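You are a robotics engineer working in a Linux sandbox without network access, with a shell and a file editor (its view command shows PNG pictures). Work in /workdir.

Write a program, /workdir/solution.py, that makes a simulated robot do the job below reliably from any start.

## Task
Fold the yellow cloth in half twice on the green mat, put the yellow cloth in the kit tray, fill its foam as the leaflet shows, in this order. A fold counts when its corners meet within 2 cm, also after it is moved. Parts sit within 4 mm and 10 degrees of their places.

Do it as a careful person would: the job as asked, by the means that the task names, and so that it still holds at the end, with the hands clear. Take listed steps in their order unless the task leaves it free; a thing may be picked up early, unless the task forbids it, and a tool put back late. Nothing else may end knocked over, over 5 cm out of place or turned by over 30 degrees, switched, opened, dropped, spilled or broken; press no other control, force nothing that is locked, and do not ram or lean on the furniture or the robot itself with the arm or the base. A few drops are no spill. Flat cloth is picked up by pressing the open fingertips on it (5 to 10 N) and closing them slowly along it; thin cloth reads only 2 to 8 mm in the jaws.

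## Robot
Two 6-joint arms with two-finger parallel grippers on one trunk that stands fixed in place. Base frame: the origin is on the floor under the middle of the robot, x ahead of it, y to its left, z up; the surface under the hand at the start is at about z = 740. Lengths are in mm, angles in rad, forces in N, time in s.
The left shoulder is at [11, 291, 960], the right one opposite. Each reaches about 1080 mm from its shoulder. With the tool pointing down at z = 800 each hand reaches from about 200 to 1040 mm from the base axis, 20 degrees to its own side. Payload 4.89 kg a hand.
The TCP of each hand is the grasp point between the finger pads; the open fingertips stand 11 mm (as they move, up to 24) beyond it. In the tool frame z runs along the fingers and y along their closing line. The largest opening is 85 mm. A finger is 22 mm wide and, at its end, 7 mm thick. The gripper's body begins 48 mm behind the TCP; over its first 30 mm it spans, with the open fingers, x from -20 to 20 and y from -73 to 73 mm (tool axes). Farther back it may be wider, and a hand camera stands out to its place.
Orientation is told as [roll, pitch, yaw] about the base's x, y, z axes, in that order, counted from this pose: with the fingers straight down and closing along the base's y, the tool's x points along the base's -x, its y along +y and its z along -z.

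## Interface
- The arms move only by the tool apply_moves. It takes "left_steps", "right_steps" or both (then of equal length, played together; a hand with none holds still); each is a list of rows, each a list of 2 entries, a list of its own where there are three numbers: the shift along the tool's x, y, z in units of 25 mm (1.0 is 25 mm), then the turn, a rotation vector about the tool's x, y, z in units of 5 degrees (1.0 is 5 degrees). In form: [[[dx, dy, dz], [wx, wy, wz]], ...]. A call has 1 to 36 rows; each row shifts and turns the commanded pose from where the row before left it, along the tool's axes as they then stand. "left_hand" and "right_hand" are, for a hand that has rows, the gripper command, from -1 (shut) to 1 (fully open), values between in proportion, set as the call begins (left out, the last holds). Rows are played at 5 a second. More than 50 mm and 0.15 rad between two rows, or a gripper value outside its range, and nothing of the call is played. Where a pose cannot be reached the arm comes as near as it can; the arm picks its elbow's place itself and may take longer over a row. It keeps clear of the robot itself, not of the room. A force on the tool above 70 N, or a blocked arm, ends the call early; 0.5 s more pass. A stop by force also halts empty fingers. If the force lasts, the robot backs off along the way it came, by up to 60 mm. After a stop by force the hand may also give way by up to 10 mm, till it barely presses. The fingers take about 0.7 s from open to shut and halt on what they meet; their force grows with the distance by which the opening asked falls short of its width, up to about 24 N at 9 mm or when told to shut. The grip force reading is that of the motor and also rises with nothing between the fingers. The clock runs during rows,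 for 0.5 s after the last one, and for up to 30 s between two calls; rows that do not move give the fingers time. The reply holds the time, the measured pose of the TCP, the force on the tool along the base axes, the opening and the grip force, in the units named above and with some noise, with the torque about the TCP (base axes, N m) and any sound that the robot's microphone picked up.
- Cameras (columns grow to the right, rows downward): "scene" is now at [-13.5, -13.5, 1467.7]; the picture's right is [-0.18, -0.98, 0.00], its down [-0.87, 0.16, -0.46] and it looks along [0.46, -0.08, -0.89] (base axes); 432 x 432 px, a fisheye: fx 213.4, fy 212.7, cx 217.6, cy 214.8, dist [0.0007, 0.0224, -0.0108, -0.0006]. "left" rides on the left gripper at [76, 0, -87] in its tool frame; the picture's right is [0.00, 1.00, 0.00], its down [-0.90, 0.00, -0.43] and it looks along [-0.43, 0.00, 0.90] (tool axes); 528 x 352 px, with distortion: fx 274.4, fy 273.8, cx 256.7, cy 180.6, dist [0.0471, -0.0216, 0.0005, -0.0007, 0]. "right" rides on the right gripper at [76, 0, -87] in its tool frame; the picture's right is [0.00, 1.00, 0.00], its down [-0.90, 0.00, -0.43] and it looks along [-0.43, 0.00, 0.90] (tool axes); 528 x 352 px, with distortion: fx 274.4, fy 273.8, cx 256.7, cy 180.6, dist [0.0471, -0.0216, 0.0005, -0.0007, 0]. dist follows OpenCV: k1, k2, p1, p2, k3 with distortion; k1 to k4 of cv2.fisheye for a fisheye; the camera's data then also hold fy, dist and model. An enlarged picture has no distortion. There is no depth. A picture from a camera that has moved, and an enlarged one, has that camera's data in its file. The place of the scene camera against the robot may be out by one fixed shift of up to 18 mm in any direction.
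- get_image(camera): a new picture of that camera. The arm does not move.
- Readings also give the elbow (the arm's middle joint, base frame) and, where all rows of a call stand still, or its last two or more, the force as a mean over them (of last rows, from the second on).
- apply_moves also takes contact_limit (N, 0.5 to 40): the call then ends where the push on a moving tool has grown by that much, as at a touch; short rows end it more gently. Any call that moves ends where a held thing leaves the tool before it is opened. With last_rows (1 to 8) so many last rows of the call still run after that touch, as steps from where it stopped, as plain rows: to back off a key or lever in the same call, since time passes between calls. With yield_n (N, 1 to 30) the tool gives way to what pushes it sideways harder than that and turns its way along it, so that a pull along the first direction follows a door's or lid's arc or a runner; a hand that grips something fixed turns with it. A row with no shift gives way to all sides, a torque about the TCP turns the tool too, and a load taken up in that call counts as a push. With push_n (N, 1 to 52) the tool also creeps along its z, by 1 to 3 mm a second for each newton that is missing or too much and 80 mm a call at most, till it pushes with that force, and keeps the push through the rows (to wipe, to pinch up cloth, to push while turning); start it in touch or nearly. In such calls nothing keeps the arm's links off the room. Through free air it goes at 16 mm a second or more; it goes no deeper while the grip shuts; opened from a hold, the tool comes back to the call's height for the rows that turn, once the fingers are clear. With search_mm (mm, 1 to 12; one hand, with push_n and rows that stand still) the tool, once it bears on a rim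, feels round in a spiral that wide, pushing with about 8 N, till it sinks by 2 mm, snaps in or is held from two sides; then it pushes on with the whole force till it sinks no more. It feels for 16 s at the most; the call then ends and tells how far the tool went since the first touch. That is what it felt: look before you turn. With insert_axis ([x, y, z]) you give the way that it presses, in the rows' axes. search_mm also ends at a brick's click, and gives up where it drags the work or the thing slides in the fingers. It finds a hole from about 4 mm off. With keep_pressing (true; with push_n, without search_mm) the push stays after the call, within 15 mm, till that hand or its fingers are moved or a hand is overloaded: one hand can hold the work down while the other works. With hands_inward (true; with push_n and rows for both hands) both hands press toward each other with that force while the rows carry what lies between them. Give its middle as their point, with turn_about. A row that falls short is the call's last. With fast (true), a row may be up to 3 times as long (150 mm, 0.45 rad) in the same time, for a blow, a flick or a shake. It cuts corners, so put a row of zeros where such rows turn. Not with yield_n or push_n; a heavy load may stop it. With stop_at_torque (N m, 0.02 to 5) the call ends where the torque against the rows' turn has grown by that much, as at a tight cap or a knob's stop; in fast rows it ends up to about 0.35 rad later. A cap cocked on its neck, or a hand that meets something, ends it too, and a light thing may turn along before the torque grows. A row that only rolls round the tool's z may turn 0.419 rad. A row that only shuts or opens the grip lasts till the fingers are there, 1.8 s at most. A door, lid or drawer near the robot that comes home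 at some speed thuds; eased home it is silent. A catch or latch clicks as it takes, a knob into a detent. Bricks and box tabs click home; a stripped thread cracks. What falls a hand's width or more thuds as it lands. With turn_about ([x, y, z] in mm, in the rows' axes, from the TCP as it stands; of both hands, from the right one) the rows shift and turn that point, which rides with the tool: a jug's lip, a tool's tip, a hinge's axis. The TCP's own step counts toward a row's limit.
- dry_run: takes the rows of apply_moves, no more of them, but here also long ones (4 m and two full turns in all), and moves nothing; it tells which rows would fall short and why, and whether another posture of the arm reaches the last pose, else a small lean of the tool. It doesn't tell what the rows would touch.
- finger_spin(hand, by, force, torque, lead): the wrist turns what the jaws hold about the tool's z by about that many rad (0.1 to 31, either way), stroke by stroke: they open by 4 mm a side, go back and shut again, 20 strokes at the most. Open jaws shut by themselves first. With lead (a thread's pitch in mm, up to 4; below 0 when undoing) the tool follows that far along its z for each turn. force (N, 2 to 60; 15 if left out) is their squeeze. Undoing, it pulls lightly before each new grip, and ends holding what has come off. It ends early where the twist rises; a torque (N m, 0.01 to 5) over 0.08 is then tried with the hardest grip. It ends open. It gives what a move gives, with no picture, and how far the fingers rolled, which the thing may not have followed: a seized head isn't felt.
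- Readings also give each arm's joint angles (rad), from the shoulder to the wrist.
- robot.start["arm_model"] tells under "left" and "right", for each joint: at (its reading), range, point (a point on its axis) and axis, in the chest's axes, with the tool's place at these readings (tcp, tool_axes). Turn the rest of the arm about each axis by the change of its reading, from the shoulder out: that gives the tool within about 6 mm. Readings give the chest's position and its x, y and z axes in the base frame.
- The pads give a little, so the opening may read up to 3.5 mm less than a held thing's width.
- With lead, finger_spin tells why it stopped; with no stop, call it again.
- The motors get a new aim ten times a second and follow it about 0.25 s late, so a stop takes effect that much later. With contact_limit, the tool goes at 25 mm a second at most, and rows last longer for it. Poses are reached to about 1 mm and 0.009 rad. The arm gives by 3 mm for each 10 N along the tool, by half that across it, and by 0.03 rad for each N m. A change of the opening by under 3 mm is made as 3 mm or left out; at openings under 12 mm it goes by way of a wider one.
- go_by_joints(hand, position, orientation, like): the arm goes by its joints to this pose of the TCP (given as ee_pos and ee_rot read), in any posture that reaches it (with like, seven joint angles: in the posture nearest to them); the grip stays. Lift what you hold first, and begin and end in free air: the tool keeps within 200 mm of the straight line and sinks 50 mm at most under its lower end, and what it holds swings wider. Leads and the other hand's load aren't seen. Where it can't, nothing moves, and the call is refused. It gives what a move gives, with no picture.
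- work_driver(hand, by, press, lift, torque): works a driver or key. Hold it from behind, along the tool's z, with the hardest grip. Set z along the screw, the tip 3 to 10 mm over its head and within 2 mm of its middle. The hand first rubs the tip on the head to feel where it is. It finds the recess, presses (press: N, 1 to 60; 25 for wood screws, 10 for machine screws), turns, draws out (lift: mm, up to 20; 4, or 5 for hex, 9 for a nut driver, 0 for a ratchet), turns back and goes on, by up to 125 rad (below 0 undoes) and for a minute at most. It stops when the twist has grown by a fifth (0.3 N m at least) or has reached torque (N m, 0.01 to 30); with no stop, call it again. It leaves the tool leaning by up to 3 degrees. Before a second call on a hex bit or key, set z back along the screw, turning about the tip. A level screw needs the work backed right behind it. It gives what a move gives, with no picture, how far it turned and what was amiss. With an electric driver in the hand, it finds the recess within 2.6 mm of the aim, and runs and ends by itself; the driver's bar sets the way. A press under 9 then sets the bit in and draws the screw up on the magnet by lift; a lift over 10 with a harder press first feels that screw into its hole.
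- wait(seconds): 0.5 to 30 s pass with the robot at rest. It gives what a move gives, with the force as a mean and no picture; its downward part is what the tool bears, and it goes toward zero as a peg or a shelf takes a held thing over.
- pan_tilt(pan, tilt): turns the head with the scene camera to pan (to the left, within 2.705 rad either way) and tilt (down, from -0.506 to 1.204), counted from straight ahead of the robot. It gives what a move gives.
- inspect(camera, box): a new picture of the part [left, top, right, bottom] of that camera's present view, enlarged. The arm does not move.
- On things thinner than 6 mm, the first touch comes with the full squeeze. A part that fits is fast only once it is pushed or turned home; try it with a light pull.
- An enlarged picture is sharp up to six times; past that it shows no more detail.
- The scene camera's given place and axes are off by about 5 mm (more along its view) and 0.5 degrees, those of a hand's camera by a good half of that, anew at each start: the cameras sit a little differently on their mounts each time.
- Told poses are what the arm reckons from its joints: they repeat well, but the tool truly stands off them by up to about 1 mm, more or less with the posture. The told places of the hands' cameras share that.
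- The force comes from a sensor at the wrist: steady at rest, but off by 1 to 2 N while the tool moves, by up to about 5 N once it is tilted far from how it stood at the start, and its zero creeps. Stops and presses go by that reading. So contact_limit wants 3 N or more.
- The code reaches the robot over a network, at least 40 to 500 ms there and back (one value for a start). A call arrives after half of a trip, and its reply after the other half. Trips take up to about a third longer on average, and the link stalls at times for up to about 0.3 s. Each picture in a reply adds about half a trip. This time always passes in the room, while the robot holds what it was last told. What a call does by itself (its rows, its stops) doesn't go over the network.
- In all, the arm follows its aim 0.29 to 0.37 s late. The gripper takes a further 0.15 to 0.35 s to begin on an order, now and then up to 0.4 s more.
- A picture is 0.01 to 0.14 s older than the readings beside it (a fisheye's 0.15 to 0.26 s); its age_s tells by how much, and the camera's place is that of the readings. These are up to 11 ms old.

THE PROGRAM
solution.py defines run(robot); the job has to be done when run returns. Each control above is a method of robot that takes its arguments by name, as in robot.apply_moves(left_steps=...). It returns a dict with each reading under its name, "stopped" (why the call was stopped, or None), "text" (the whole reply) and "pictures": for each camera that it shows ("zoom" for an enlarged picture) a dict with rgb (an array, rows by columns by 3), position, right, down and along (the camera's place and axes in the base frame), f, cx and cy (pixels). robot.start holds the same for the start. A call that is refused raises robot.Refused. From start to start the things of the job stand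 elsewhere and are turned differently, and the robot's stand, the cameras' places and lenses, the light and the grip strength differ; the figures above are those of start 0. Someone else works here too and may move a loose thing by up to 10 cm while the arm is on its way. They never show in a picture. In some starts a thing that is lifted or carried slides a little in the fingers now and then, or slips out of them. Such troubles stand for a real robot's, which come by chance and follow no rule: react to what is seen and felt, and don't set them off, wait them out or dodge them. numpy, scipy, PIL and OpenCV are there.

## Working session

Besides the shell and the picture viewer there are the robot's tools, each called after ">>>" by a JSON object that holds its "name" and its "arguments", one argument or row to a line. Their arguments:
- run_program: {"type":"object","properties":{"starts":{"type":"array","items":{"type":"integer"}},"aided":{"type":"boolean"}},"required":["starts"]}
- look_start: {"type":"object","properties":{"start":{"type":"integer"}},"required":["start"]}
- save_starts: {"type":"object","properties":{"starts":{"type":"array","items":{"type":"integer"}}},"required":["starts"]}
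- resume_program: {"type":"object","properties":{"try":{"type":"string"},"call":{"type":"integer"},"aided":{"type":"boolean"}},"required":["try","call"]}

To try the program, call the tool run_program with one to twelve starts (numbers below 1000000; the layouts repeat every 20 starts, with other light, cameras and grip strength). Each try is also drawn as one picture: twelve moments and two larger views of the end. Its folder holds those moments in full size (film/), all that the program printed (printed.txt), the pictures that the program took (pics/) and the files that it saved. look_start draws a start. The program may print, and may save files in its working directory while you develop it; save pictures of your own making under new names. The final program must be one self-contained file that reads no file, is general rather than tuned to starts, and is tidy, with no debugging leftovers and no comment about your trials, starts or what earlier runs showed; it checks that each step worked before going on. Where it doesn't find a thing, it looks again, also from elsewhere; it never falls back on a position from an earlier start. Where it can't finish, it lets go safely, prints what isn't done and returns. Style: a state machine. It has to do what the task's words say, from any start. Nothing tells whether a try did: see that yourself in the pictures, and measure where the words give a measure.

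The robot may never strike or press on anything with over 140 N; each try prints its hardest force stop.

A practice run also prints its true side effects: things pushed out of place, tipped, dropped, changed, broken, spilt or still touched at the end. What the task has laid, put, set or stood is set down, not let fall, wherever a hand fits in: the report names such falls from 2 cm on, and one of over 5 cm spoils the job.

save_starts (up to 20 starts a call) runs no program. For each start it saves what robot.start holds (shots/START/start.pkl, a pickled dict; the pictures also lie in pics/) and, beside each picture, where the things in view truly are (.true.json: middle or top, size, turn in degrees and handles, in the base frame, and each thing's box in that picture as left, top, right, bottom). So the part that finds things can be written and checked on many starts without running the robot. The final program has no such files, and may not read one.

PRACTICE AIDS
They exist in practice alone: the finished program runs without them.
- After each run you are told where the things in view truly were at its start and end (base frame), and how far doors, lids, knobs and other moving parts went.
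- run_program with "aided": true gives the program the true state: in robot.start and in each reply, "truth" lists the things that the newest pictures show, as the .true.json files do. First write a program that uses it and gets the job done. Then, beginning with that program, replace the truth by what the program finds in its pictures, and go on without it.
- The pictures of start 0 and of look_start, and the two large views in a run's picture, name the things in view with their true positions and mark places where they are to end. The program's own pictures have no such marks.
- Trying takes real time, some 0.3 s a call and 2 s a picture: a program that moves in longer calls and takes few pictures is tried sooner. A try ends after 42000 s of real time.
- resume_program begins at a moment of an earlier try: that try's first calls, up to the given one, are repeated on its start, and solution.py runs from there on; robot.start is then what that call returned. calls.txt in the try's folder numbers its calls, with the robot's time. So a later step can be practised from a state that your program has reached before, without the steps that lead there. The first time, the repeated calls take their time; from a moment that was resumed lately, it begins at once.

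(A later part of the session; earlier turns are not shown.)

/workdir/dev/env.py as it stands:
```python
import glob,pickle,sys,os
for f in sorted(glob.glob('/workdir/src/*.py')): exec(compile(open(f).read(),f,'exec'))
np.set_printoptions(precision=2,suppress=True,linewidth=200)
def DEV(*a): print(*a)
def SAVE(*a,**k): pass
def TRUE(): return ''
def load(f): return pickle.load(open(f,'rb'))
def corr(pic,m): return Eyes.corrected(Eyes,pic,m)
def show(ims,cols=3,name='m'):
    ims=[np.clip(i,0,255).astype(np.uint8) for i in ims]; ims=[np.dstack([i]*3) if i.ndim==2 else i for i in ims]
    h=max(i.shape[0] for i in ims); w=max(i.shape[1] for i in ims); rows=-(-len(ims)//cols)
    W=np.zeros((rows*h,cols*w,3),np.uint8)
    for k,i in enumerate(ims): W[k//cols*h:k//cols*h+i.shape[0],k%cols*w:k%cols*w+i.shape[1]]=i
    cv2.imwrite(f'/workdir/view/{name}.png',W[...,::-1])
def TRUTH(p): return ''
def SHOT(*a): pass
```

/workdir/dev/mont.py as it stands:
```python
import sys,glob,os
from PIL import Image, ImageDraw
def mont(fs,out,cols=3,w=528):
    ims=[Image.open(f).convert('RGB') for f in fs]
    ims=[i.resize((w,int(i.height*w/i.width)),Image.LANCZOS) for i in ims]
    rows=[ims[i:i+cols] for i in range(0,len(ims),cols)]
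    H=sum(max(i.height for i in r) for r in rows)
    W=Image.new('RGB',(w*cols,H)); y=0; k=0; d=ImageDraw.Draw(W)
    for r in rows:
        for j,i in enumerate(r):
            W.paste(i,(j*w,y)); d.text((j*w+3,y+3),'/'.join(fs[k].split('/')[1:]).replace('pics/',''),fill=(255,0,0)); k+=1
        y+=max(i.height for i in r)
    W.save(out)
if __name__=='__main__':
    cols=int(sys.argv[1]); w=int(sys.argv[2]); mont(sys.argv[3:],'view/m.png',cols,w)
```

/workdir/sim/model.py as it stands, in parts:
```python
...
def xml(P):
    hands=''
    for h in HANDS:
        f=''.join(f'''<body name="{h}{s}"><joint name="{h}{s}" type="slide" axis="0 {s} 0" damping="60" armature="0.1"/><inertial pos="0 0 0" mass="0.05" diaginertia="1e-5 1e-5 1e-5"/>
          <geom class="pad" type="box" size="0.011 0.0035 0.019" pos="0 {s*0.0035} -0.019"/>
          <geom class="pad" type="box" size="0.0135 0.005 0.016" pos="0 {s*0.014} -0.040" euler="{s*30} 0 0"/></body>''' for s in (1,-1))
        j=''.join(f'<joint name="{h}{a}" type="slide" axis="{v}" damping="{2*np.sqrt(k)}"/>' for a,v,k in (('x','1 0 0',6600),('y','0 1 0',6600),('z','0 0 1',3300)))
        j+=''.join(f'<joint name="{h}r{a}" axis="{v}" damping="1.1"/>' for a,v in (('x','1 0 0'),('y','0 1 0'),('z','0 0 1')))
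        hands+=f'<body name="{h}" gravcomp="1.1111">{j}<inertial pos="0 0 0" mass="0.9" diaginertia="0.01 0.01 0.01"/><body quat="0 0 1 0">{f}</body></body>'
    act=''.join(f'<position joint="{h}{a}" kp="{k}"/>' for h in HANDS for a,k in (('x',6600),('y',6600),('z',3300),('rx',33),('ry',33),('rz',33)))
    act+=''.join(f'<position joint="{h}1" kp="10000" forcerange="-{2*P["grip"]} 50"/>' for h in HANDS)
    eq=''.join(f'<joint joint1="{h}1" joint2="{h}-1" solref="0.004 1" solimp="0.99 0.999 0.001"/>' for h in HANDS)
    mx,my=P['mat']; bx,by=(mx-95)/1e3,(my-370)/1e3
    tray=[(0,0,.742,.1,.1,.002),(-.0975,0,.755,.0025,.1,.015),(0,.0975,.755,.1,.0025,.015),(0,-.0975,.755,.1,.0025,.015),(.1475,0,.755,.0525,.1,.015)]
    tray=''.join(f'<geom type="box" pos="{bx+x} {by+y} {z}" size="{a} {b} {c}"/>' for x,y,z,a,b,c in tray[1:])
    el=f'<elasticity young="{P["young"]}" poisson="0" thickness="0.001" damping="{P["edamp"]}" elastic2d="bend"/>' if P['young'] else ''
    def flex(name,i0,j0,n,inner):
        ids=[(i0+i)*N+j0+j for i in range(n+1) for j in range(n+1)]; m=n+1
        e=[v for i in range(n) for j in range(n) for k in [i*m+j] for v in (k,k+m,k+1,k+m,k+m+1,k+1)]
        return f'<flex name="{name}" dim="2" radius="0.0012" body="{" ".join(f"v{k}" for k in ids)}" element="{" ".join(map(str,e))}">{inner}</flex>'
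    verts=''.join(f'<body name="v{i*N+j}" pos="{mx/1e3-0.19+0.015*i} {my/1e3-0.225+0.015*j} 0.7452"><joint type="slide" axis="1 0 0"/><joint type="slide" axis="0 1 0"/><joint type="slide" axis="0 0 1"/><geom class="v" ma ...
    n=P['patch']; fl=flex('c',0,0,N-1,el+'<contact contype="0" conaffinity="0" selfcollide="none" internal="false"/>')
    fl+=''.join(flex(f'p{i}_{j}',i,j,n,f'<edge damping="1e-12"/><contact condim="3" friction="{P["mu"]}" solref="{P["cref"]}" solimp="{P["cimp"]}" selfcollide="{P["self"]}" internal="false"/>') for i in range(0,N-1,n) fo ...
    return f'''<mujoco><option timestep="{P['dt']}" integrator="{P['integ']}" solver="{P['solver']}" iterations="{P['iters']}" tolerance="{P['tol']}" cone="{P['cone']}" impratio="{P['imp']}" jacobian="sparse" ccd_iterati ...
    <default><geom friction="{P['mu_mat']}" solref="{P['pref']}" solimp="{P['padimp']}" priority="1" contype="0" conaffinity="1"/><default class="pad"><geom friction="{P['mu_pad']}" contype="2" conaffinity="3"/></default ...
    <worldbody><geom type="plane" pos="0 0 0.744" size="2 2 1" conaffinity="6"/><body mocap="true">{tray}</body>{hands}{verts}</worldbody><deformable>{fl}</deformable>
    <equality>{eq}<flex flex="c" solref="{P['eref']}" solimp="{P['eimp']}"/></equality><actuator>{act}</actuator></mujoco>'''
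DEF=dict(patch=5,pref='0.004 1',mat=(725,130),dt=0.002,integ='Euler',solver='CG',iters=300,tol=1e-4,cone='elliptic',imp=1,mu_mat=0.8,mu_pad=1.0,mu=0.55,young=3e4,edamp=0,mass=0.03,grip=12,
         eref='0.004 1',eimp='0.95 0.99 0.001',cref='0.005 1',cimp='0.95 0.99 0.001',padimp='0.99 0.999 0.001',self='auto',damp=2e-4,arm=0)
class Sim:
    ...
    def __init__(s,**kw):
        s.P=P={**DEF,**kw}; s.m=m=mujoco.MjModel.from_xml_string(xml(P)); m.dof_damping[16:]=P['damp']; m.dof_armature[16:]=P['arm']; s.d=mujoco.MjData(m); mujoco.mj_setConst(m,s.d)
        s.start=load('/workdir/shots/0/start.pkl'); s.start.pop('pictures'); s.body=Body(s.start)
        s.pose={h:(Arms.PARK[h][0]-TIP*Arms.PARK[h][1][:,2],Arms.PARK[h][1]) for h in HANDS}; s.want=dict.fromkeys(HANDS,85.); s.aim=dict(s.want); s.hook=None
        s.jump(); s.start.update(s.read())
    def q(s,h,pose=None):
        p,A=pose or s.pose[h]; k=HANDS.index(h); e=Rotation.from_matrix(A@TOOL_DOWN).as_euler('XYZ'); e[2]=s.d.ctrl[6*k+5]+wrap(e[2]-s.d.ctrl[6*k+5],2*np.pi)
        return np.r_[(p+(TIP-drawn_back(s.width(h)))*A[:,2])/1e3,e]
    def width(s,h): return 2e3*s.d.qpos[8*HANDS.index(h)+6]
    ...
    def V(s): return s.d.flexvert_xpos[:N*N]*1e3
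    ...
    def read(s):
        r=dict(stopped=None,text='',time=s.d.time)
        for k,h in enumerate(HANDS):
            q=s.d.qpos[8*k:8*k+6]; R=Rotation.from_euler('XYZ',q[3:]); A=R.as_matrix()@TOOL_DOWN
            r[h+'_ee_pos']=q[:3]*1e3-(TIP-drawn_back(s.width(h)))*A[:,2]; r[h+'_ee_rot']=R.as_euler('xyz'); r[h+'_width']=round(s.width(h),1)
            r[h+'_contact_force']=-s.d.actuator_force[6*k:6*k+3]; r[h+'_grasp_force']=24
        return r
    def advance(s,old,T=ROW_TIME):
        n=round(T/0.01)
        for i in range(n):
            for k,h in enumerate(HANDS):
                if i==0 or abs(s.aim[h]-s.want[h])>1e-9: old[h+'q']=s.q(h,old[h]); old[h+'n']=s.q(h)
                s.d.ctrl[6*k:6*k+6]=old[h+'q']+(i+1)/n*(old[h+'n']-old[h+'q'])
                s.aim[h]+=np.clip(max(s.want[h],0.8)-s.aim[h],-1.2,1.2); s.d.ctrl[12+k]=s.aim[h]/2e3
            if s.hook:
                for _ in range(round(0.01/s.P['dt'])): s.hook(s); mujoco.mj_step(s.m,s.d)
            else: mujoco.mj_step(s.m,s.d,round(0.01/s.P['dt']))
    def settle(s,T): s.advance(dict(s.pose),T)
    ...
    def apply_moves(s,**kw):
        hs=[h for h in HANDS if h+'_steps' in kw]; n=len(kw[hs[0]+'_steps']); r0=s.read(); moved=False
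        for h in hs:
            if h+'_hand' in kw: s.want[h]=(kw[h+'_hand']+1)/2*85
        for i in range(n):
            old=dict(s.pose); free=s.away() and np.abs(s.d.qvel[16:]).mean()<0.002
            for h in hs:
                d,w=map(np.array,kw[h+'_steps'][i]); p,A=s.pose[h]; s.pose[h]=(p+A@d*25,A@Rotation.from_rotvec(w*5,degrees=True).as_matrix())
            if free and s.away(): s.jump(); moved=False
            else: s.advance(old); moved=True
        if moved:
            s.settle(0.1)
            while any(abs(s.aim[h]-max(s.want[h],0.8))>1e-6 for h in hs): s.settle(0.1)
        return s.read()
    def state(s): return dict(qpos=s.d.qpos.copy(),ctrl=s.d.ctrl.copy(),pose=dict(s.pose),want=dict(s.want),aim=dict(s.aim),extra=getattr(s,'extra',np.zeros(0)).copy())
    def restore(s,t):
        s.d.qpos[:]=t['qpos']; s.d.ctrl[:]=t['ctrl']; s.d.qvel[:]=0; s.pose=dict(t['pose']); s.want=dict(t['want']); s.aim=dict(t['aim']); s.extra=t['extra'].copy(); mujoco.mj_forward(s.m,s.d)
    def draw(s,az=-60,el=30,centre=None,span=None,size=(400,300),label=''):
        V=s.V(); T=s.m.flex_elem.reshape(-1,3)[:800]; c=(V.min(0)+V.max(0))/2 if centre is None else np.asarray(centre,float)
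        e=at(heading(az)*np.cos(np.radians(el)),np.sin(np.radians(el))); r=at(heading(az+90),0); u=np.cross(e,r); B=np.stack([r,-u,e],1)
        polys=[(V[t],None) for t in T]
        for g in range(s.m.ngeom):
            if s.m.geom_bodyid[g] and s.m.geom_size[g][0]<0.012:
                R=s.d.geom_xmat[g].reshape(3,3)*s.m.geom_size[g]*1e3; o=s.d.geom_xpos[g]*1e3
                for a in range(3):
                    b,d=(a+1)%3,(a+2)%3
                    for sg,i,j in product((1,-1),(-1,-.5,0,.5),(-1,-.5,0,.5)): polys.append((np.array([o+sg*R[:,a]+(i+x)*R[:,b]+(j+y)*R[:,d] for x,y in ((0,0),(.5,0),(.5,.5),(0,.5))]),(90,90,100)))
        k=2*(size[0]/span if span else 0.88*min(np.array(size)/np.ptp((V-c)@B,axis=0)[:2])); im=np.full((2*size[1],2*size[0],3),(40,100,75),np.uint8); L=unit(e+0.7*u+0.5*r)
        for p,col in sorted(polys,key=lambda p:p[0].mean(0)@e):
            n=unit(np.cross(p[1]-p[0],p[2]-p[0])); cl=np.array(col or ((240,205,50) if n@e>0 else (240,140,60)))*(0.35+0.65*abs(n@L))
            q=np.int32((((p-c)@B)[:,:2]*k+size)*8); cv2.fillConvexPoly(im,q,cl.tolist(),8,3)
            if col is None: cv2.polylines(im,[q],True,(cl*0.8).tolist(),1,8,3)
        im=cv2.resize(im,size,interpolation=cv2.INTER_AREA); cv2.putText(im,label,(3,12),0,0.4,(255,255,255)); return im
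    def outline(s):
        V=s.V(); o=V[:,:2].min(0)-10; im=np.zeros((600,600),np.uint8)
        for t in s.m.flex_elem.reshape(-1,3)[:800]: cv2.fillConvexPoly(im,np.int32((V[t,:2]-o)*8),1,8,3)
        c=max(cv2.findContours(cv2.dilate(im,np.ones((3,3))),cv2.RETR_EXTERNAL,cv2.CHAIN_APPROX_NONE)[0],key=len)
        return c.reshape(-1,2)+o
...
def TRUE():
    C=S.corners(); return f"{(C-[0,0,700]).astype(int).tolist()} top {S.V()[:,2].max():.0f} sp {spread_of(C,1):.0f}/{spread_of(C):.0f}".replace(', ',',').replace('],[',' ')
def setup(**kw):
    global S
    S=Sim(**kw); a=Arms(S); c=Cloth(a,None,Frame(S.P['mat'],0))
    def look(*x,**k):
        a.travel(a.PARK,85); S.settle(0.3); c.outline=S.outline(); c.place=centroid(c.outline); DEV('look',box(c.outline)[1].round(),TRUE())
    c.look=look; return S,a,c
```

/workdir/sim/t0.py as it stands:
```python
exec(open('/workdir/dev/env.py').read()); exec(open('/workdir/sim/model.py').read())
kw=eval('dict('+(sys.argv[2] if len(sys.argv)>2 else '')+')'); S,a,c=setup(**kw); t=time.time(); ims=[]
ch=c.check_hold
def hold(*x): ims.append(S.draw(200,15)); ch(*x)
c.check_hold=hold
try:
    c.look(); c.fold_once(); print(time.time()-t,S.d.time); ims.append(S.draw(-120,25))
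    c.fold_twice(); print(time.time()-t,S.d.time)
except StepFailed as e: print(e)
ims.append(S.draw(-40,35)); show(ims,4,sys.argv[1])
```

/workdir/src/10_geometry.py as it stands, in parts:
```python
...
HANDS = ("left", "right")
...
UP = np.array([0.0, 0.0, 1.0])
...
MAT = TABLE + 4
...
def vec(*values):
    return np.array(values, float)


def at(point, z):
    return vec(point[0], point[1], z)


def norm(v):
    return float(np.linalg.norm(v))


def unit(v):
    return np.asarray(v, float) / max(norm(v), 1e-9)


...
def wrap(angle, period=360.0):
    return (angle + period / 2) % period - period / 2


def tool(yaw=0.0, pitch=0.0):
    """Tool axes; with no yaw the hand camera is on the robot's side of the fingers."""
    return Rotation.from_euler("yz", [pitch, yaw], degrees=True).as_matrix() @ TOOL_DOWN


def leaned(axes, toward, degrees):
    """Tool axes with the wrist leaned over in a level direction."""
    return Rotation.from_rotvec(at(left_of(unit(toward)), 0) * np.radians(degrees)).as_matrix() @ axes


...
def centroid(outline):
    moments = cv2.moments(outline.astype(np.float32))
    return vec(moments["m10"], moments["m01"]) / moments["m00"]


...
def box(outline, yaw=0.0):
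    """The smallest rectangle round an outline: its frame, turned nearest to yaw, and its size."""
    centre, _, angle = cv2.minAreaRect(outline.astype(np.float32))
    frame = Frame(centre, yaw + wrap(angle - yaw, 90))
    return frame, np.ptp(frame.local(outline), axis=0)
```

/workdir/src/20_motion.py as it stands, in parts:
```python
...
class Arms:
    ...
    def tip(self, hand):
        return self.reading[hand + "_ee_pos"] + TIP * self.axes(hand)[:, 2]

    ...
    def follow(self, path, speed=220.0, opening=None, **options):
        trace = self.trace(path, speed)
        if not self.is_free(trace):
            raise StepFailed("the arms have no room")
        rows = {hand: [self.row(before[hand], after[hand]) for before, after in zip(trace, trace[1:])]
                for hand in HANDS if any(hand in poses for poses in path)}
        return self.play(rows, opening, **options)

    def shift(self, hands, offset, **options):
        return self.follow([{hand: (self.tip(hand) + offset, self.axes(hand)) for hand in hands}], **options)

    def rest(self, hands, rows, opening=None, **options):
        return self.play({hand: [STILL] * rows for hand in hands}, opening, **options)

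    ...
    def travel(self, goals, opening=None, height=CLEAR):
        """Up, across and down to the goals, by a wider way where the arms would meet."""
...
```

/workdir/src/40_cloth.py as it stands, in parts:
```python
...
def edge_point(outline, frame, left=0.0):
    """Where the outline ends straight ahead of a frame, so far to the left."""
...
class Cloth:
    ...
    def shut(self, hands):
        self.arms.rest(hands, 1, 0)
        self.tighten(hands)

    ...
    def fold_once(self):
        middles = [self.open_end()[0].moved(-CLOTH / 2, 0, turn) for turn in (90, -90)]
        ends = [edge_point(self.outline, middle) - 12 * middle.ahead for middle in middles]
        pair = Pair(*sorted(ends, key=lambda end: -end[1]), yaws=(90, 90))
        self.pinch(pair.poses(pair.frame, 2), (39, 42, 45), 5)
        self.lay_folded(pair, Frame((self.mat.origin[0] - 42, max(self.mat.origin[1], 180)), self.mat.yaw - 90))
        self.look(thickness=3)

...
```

View /workdir/view/m.png

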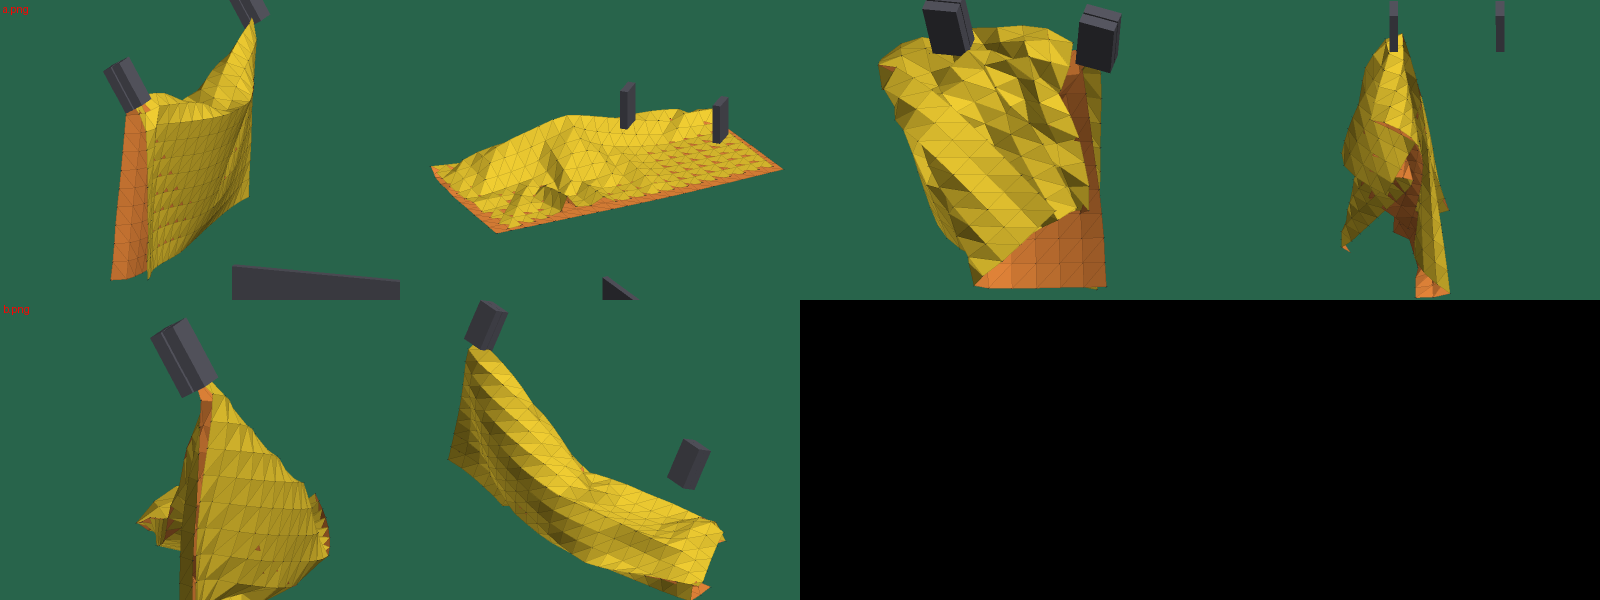

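```bash
cd /workdir && python3 - <<'E'
p='sim/model.py'; s=open(p).read()
s=s.replace("s.hook=None\n","s.hook=None\n        if P['c']: s.hinges()\n")
s=s.replace("    def q(s,h","""    def hinges(s):
        E={}; H=[]
        for t in s.m.flex_elem.reshape(-1,3)[:800]:
            for a,b,c in (t,np.roll(t,1),np.roll(t,2)):
                if (b,a) in E: H.append((a,b,c,E[b,a]))
                E[a,b]=c
        H=np.array(H).T; s.H=H; s.extra=np.zeros(H.shape[1]); s.theta=None; P=s.P; dt=P['dt']
        k=P['mass']*9.81/0.09*(P['c']/1e3)**3; y=np.radians(P['yld']); idx=(H.ravel()[None]*3+np.arange(3)[:,None]).ravel()
        def cr(a,b): return np.array([a[1]*b[2]-a[2]*b[1],a[2]*b[0]-a[0]*b[2],a[0]*b[1]-a[1]*b[0]])
        X0=s.m.body_pos[-N*N:]
        def hook(s):
            X=(X0+s.d.qpos[16:].reshape(-1,3)).T; a=X[:,H[0]]; e=X[:,H[1]]-a; p=X[:,H[2]]-a; q=X[:,H[3]]-a
            n1=cr(e,p); n2=cr(q,e); l2=(e*e).sum(0); l=np.sqrt(l2)
            th=np.arctan2(l*(n1*q).sum(0),(n1*n2).sum(0))
            if s.theta is None: s.theta=s.extra+wrap(th-s.extra,2*np.pi)
            dth=wrap(th-s.theta,2*np.pi); s.theta=th=s.theta+dth
            s.extra=np.clip(s.extra,th-y,th+y); M=-k*(th-s.extra)-P['hdamp']*dth/dt
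            g1=n1*(M*l/(n1*n1).sum(0)); g2=n2*(M*l/(n2*n2).sum(0)); u=(p*e).sum(0)/l2; v=(q*e).sum(0)/l2
            F=np.concatenate([-(1-u)*g1-(1-v)*g2,-u*g1-v*g2,g1,g2],1)
            s.d.qfrc_applied[16:]=np.bincount(idx,F.ravel(),3*N*N)
        s.hook=hook
    def q(s,h""")
s=s.replace("DEF=dict(","DEF=dict(c=20,yld=55,hdamp=4e-8,").replace("young=3e4","young=0").replace("damp=2e-4","damp=6e-5").replace("s.extra=t['extra'].copy();","s.extra=t['extra'].copy(); s.theta=None;")
s=s.replace("s.m.geom_bodyid[g] and s.m.geom_size[g][0]<0.012","s.m.geom_size[g][0]==0.011 and np.linalg.norm(V-s.d.geom_xpos[g]*1e3,axis=1).min()<70").replace("round(s.width(h),1)","round(s.width(h)+0.3*(s.width(h)>0.81),1)")
s=s.replace("c.look=look;","c.look=look; c.HELD=0.7;")
# z-buffer drawing
a=s.index("        for p,col in sorted(polys"); b=s.index("        im=cv2.resize(im,size")
s=s[:a]+'''        Z=np.full(im.shape[:2],-1e9)
        for p,col in polys:
            n=unit(np.cross(p[1]-p[0],p[2]-p[0])); cl=np.array(col or ((240,205,50) if n@e>0 else (240,140,60)))*(0.35+0.65*abs(n@L))
            w=(p-c)@B*k; q=w[:,:2]+size; lo=np.maximum(q.min(0).astype(int),0); hi=np.minimum(q.max(0).astype(int)+2,2*np.array(size))
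            if (hi<=lo).any(): continue
            m=np.zeros((hi-lo)[::-1],np.uint8); qq=np.int32((q-lo)*8); cv2.fillConvexPoly(m,qq,10,8,3)
            if col is None: cv2.polylines(m,[qq],True,8,1,8,3)
            yy,xx=np.nonzero(m); v=m[yy,xx]; yy+=lo[1]; xx+=lo[0]; nb=n@B
            z=np.clip(w[0,2]-(nb[0]*(xx-q[0,0])+nb[1]*(yy-q[0,1]))/(nb[2]+1e-9),w[:,2].min(),w[:,2].max()); ok=z>Z[yy,xx]
            Z[yy[ok],xx[ok]]=z[ok]; im[yy[ok],xx[ok]]=v[ok,None]/10*cl
        G=V.reshape(N,N,3)
        for line in (G[0],G[-1],G[:,0],G[:,-1]):
            w=(np.stack([np.interp(np.linspace(0,N-1,2000),range(N),line[:,i]) for i in range(3)],1)-c)@B*k
            for x,y,z in w:
                x,y=int(x+size[0]),int(y+size[1])
                if 0<=x<im.shape[1] and 0<=y<im.shape[0] and z>Z[y,x]-0.8*k: im[y-1:y+2,x-1:x+2]=(120,20,20)
'''+s[b:]
open(p,'w').write(s)
E
timeout 570 python3 sim/t0.py a 2>&1| cut -c1-150 > /tmp/a.txt & timeout 570 python3 sim/t0.py b c=12,yld=999 2>&1| cut -c1-150 > /tmp/b.txt; wait; cat /tmp/a.txt /tmp/b.txt | grep -v pressed; python3 dev/mont.py 1 1600 view/a.png view/b.png
```

```text
look [302. 302.] [[534,205,45 534,-95,45 835,-95,45 835,205,45]] top 745 sp 300/424
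  take {'left': (2.4, 24), 'right': (2.3, 24)} [[549,206,45 550,-95,45 821,-96,45 821,205,45]] top 773 sp 273/407
  hangs [2.0, 1.9] [544.01 -55.01 891.01] [[829,-48,45 535,-35,52 525,-65,59 826,-65,45]] top 900 sp 33/306
look [314. 158.] [[776,-49,45 492,46,45 485,57,47 761,-58,45]] top 762 sp 18/311
37.809239864349365 15.400000000001812
  take {'left': (2.3, 24), 'right': (2.9, 24)} [[757,-58,45 505,37,45 521,21,47 727,-52,46]] top 779 sp 31/270
  hangs [2.2, 2.2] [814.99 -38.78 890.99] [[844,-48,48 790,-54,48 783,-58,66 846,-60,83]] top 906 sp 38/66
look [141. 190.] [[540,448,77 533,452,75 535,423,79 561,414,80]] top 988 sp 28/47
119.81878995895386 38.900000000001576
look [302. 302.] [[534,205,45 534,-95,45 835,-95,45 835,205,45]] top 745 sp 300/424
  take {'left': (2.3, 24), 'right': (2.2, 24)} [[550,206,45 550,-95,45 824,-96,45 821,206,45]] top 768 sp 273/408
  hangs [2.0, 1.7] [544.01 -55.02 891.01] [[834,-67,46 540,-46,47 537,-68,47 837,-77,49]] top 896 sp 22/300
look [307. 155.] [[760,-31,45 490,99,45 487,103,47 753,-35,47]] top 758 sp 7/304
38.786728382110596 16.00000000000201
  take {'left': (2.4, 24), 'right': (2.3, 24)} [[744,-25,45 496,107,45 520,100,47 705,3,47]] top 796 sp 48/281
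  hangs [1.4, 0.8] [814.98 -38.92 891.05] [[798,226,45 738,169,45 724,84,45 743,66,45]] top 893 sp 83/169
look [117. 165.] [[515,495,77 514,401,74 576,424,92 572,400,103]] top 985 sp 94/113
103.36995267868042 38.20000000000072
```

View /workdir/view/m.png

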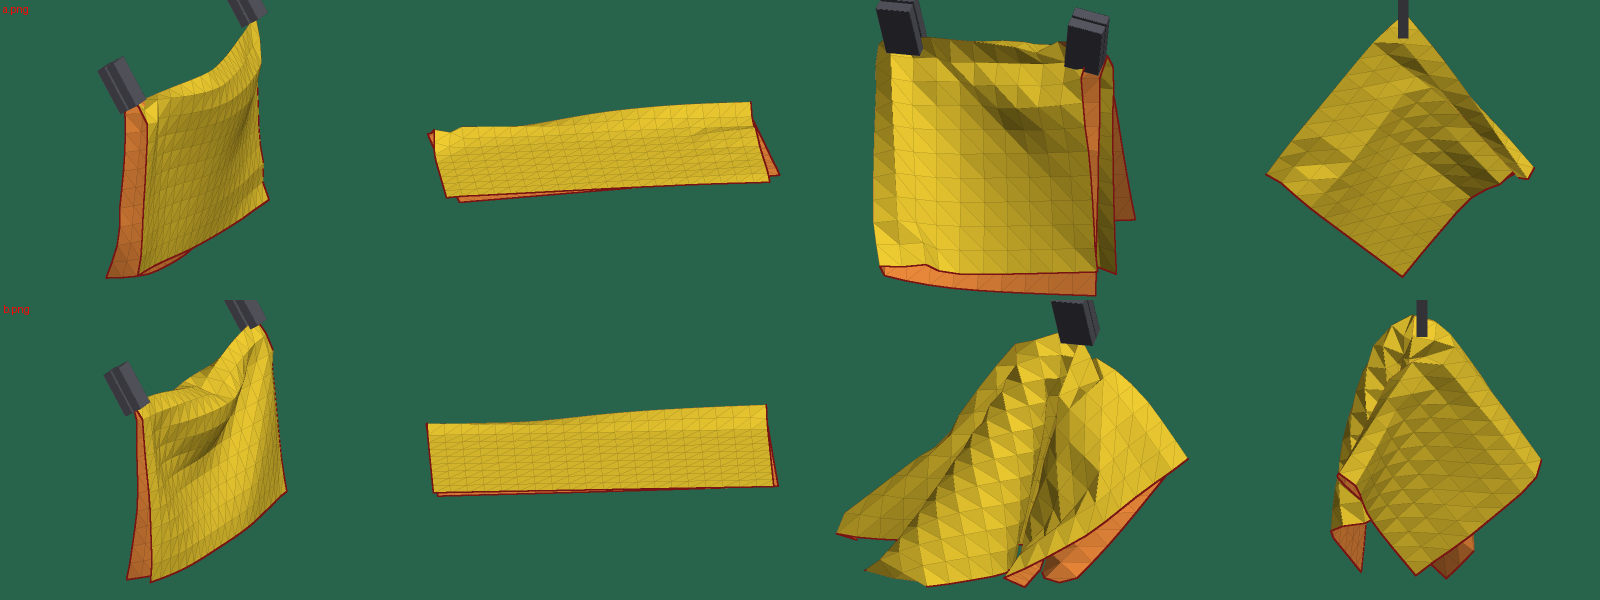

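```bash
cd /workdir && python3 - <<'E'
p='sim/model.py'; s=open(p).read()
s=s.replace("    mx,my=P['mat']","""    eq=''.join(f'<connect body1="v{i}" body2="{h}" anchor="0 0 0" active="false" solref="0.004 1" solimp="0.99 0.99 0.001"/>' for h in HANDS for i in range(N*N))+eq
    mx,my=P['mat']""")
s=s.replace("    def q(s,h","""    def clamp(s,h,on):
        k=HANDS.index(h); b=s.m.body(h).id; sl=slice(k*N*N,(k+1)*N*N)
        if on and s.d.eq_active[sl].any(): return
        L=(s.V()/1e3-s.d.xpos[b])@s.d.xmat[b].reshape(3,3); s.m.eq_data[sl,3:6]=L
        s.d.eq_active[sl]=on&(abs(L[:,0])<0.0125)&(abs(L[:,1])<s.width(h)/2e3+5e-4)&(L[:,2]>-0.001)&(L[:,2]<0.038)
    def q(s,h""")
s=s.replace("s.want[h]=(kw[h+'_hand']+1)/2*85","s.want[h]=(kw[h+'_hand']+1)/2*85\n            if s.want[h]>4: s.clamp(h,False)")
s=s.replace("        return s.read()\n    def state","""        for h in hs:
            if kw.get(h+'_hand')==-1:
                for _ in range(8):
                    w=s.width(h); s.settle(0.1)
                    if w-s.width(h)<0.3: break
                s.clamp(h,True); s.d.ctrl[12+HANDS.index(h)]=s.width(h)/2e3; s.aim[h]=s.want[h]=min(s.width(h),3.9)
        return s.read()
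    def state""")
s=s.replace("dict(qpos=s.d.qpos.copy(),","dict(act=s.d.eq_active.copy(),eq=s.m.eq_data.copy(),qpos=s.d.qpos.copy(),").replace("        s.d.qpos[:]=t['qpos'];","        s.d.eq_active[:]=t['act']; s.m.eq_data[:]=t['eq']; s.d.qpos[:]=t['qpos'];")
s=s.replace("max(s.want[h],0.8)","max(s.want[h],3.6)").replace("round(s.width(h)+0.3*(s.width(h)>0.81),1)","round(s.width(h),1)*(s.width(h)>4 or s.d.eq_active[k*N*N:(k+1)*N*N].any())").replace("grip=12","grip=4")
open(p,'w').write(s)
E
timeout 570 python3 sim/t0.py a 2>&1| cut -c1-150 > /tmp/a.txt & timeout 570 python3 sim/t0.py b c=14,yld=999 2>&1| cut -c1-150 > /tmp/b.txt; wait; cat /tmp/a.txt /tmp/b.txt | grep -v pressed; python3 dev/mont.py 1 1600 view/a.png view/b.png
```

```text
look [302. 302.] [[534,205,45 534,-95,45 835,-95,45 835,205,45]] top 745 sp 300/424
  take {'left': (4.1, 24), 'right': (4.0, 24)} [[549,206,45 549,-96,45 822,-96,45 822,205,45]] top 770 sp 273/408
  hangs [4.1, 4.1] [544.01 -55.01 891.  ] [[831,-50,54 534,-42,55 533,-61,55 833,-62,56]] top 904 sp 19/301
look [303. 153.] [[833,43,45 531,45,45 532,43,47 832,42,47]] top 752 sp 3/301
39.45040249824524 15.400000000001812
  take {'left': (4.8, 24), 'right': (5.1, 24)} [[818,39,45 547,41,45 547,53,47 819,56,47]] top 825 sp 17/272
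  hangs [4.4, 4.6] [815.01 -38.15 891.01] [[857,-45,56 806,-49,51 792,-42,58 857,-49,73]] top 906 sp 18/67
look [183. 187.] [[691,-70,49 684,-82,45 629,-122,45 652,-93,47]] top 789 sp 36/81
120.58192873001099 34.69999999999644
look [302. 302.] [[534,205,45 534,-95,45 835,-95,45 835,205,45]] top 745 sp 300/424
  take {'left': (4.1, 24), 'right': (3.9, 24)} [[549,206,45 549,-96,45 822,-96,45 822,206,45]] top 762 sp 273/408
  hangs [4.1, 4.1] [544.02 -55.01 891.01] [[833,-53,53 532,-50,55 532,-53,55 833,-61,56]] top 904 sp 9/301
look [304. 153.] [[834,43,45 532,45,45 532,42,47 832,41,47]] top 755 sp 3/301
37.00121235847473 15.600000000001879
  take {'left': (4.8, 24), 'right': (6.5, 24)} [[816,36,45 543,44,45 548,59,47 812,61,47]] top 789 sp 25/273
  hangs [4.3, 4.4] [815.   -38.17 891.  ] [[833,-36,51 819,-44,50 812,-38,56 829,-41,87]] top 908 sp 35/38
look [190. 168.] [[716,-53,47 715,-54,45 685,-73,45 630,-84,45]] top 788 sp 56/91
111.7695541381836 34.99999999999681
```

View /workdir/view/m.png

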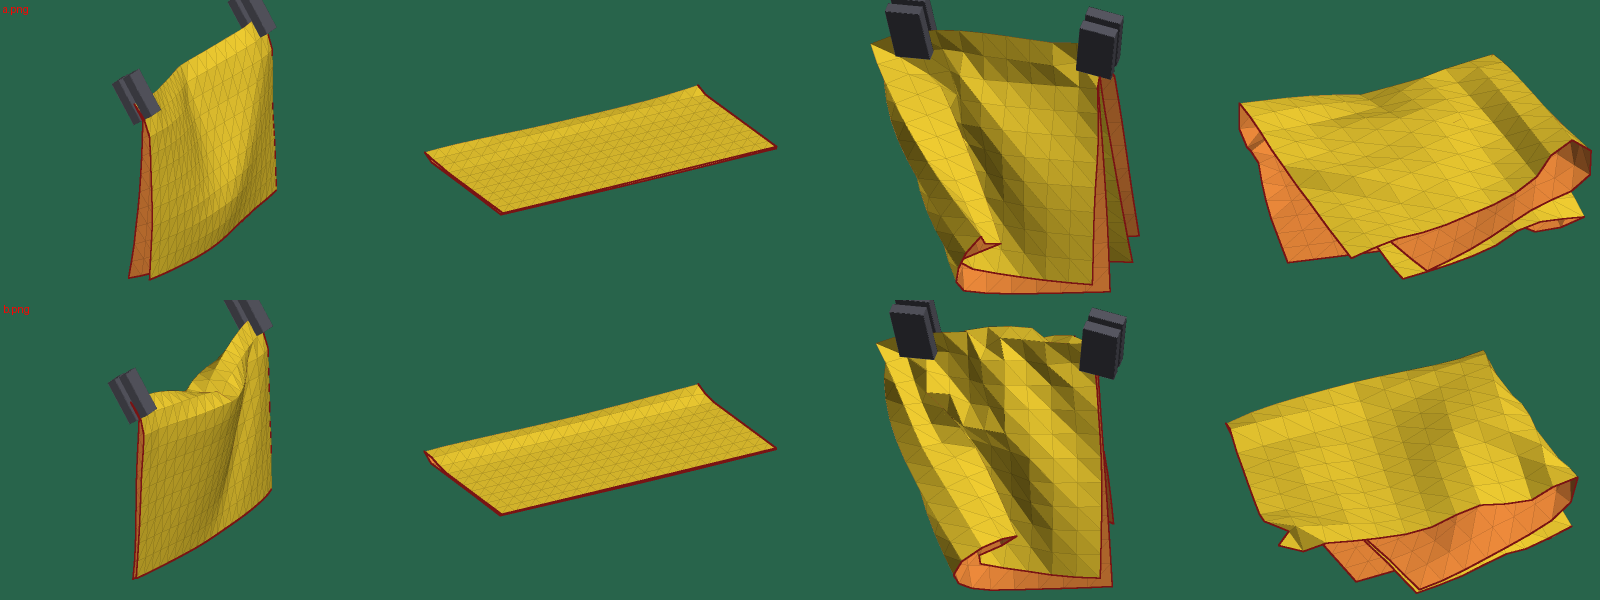

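```bash
cd /workdir && cat > sim/x.py <<'E'
exec(open('/workdir/dev/env.py').read()); exec(open('/workdir/sim/model.py').read())
SETS=dict(A={},B=dict(c=14,yld=999),C=dict(c=26,yld=35,damp=1.2e-4,hdamp=8e-8))
NAME=sys.argv[1]; ARG=eval('dict('+(sys.argv[2] if len(sys.argv)>2 else '')+')'); ims=[]
def DEV(*a):
    if 'pressed' not in a[0]: print(NAME,*a,flush=True)
def pic(*x,**k): ims.append(S.draw(*x,**k)); show(ims,5,NAME)
def keep(tag): pickle.dump(S.state(),open(f'/workdir/sim/{tag}_{NAME}.pkl','wb'))
def begin(tag,name=None):
    S,a,c=setup(**SETS[NAME[0]]); f=f'/workdir/sim/{tag}_{name or NAME[0]}.pkl'
    if tag=='once' and not os.path.exists(f): c.look(); c.fold_once(); pickle.dump(S.state(),open(f,'wb'))
    S.restore(load(f)); a.reading=S.read(); c.outline=S.outline(); c.place=centroid(c.outline); return S,a,c
def scoop(a,c,poses,way,opening=32,push=15):
    poses={h:(t+opening/2*A[:,1]*np.sign(A[2,1]),A) for h,(t,A) in poses.items()}
    a.travel({h:(t+30*UP,A) for h,(t,A) in poses.items()},opening,MAT+110); a.follow([poses],speed=100); a.shift(poses,at(push*way,0),speed=25); c.shut(list(poses))
    DEV('scoop',[a.width(h) for h in poses],TRUE())
E
cat > sim/s1.py <<'E'
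exec(open('/workdir/sim/x.py').read()); S,a,c=begin('once'); Z=(320,240)
f=box(c.outline,90)[0]; B=edge_point(c.outline,f,-137); A=edge_point(c.outline,f,137); M=(A+B)/2
scoop(a,c,{'left':(at(B+[0,10],MAT+6.2),leaned(tool(0),vec(0,1),35))},vec(0,-1)); t0=a.tip('left')
path=[{'left':(vec(M[0]+(t0[0]-M[0])*np.cos(u),t0[1],t0[2]+115*np.sin(u)+4*u/np.pi),leaned(tool(-np.degrees(u)*0.95),vec(0,1),35+25*np.sin(u)))} for u in np.linspace(0,np.pi,13)]
a.follow(path[:7],speed=110); pic(-60,25,size=Z); a.follow(path[7:10],speed=110); pic(-60,25,size=Z); a.follow(path[10:],speed=110); pic(-60,25,size=Z)
a.rest(['left'],1,20); a.shift(['left'],vec(0,30,30),speed=100); c.look(); pic(120,30,size=Z); keep('flap')
E
cat > sim/go.sh <<'E'
#!/bin/bash
# go.sh script "NAME args" ... ; two at a time, then a montage
cd /workdir; s=$1; shift; export OMP_NUM_THREADS=1; f=""
for x in "$@"; do rm -f view/${x%% *}.png; done
printf '%s\n' "$@" | xargs -d '\n' -P2 -I{} bash -c 'x="{}"; python3 sim/'$s'.py $x > /tmp/${x%% *}.txt 2>&1'
for x in "$@"; do tail -n ${T:-8} /tmp/${x%% *}.txt | cut -c1-170; [ -f view/${x%% *}.png ] && f="$f view/${x%% *}.png"; done
python3 - $f <<'P'
import sys,cv2,numpy as np
I=[cv2.imread(f) for f in sys.argv[1:]]; w=max(i.shape[1] for i in I); cv2.imwrite('view/m.png',np.vstack([np.pad(i,((0,0),(0,w-i.shape[1]),(0,0))) for i in I]))
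P
E
chmod +x sim/go.sh; sim/go.sh s1 A C
```

```text
A look [302. 302.] [[534,205,45 534,-95,45 835,-95,45 835,205,45]] top 745 sp 300/424
A   take {'left': (4.1, 24), 'right': (4.0, 24)} [[549,206,45 549,-96,45 822,-96,45 822,205,45]] top 770 sp 273/408
A   hangs [4.1, 4.1] [544.01 -55.01 891.  ] [[831,-50,54 534,-42,55 533,-61,55 833,-62,56]] top 904 sp 19/301
A look [303. 153.] [[833,43,45 531,45,45 532,43,47 832,42,47]] top 752 sp 3/301
A scoop [0.0] [[832,42,45 531,45,45 531,44,47 831,41,47]] top 761 sp 2/300
A look [303. 153.] [[832,42,45 531,45,45 531,45,47 831,41,47]] top 750 sp 2/300
C look [302. 302.] [[534,205,45 534,-95,45 835,-95,45 835,205,45]] top 745 sp 300/424
C   take {'left': (4.2, 24), 'right': (3.7, 24)} [[549,207,45 550,-95,45 824,-95,45 822,206,45]] top 771 sp 275/410
C   hangs [4.0, 3.9] [544.01 -55.   891.  ] [[833,-61,53 531,-54,54 533,-69,56 834,-65,56]] top 904 sp 15/303
C look [304. 153.] [[787,46,45 496,122,45 496,120,47 787,46,47]] top 753 sp 3/301
C scoop [0.0] [[782,40,45 495,122,45 494,122,47 781,37,47]] top 757 sp 4/299
C look [304. 154.] [[782,40,45 495,123,45 494,123,47 782,39,47]] top 752 sp 2/300
```

View /workdir/view/m.png

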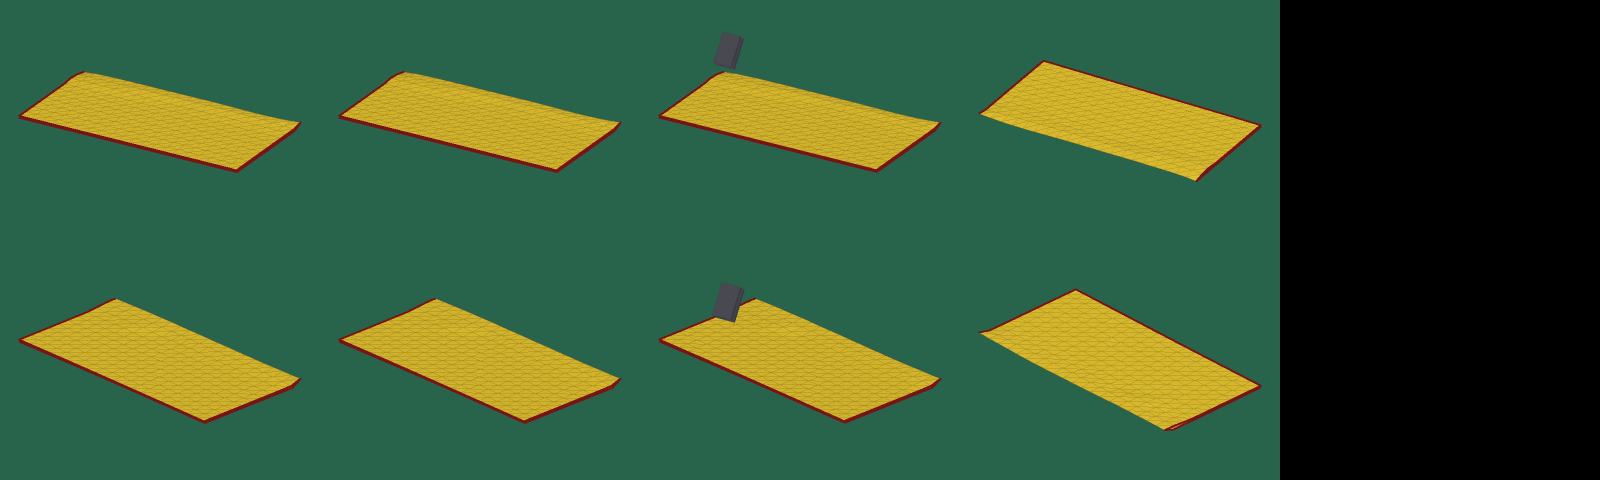

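```bash
cd /workdir && cat > sim/mk.py <<'E'
exec(open('/workdir/sim/x.py').read()); S,a,c=setup(**SETS[NAME]); rest=a.rest
def r(h,n,o=None,**k):
    if o==20: keep('held')
    return rest(h,n,o,**k)
a.rest=r; p=c.pinch; c.pinch=lambda x,o,f:p(x,o,2); c.look(); c.fold_once(); keep('once'); pic()
E
python3 - <<'E'
p='/workdir/sim/s1.py'; s=open(p).read()
s=s.replace("begin('once')","begin('held')").replace("scoop(a,c,{'left':(at(B+[0,10],MAT+6.2),leaned(tool(0),vec(0,1),35))},vec(0,-1));","a.rest(['right'],1,20); a.shift(['right'],vec(0,28,52),speed=100); a.travel({'right':a.PARK['right']});")
open(p,'w').write(s)
E
T=1 sim/go.sh mk A B C; sim/go.sh s1 A C
```

```text
A look [303. 153.] [[833,43,45 532,45,45 532,43,47 832,42,47]] top 752 sp 3/301
B look [304. 154.] [[833,44,45 532,46,45 531,42,47 832,42,47]] top 774 sp 4/302
C look [303. 153.] [[833,43,45 531,45,45 532,43,47 832,42,47]] top 752 sp 3/301
    a.rest(['right'],1,20); a.shift(['right'],vec(0,28,52),speed=100); a.travel({'right':a.PARK['right']}); t0=a.tip('left')
                            ~~~~~~~^^^^^^^^^^^^^^^^^^^^^^^^^^^^^^^^^^
  File "/workdir/src/20_motion.py", line 157, in shift
    return self.follow([{hand: (self.tip(hand) + offset, self.axes(hand)) for hand in hands}], **options)
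           ~~~~~~~~~~~^^^^^^^^^^^^^^^^^^^^^^^^^^^^^^^^^^^^^^^^^^^^^^^^^^^^^^^^^^^^^^^^^^^^^^^^^^^^^^^^^^^
  File "/workdir/src/20_motion.py", line 151, in follow
    raise StepFailed("the arms have no room")
StepFailed: the arms have no room
    a.rest(['right'],1,20); a.shift(['right'],vec(0,28,52),speed=100); a.travel({'right':a.PARK['right']}); t0=a.tip('left')
                            ~~~~~~~^^^^^^^^^^^^^^^^^^^^^^^^^^^^^^^^^^
  File "/workdir/src/20_motion.py", line 157, in shift
    return self.follow([{hand: (self.tip(hand) + offset, self.axes(hand)) for hand in hands}], **options)
           ~~~~~~~~~~~^^^^^^^^^^^^^^^^^^^^^^^^^^^^^^^^^^^^^^^^^^^^^^^^^^^^^^^^^^^^^^^^^^^^^^^^^^^^^^^^^^^
  File "/workdir/src/20_motion.py", line 151, in follow
    raise StepFailed("the arms have no room")
StepFailed: the arms have no roomTraceback (most recent call last):
  File "<stdin>", line 2, in <module>
ValueError: max() iterable argument is empty
```

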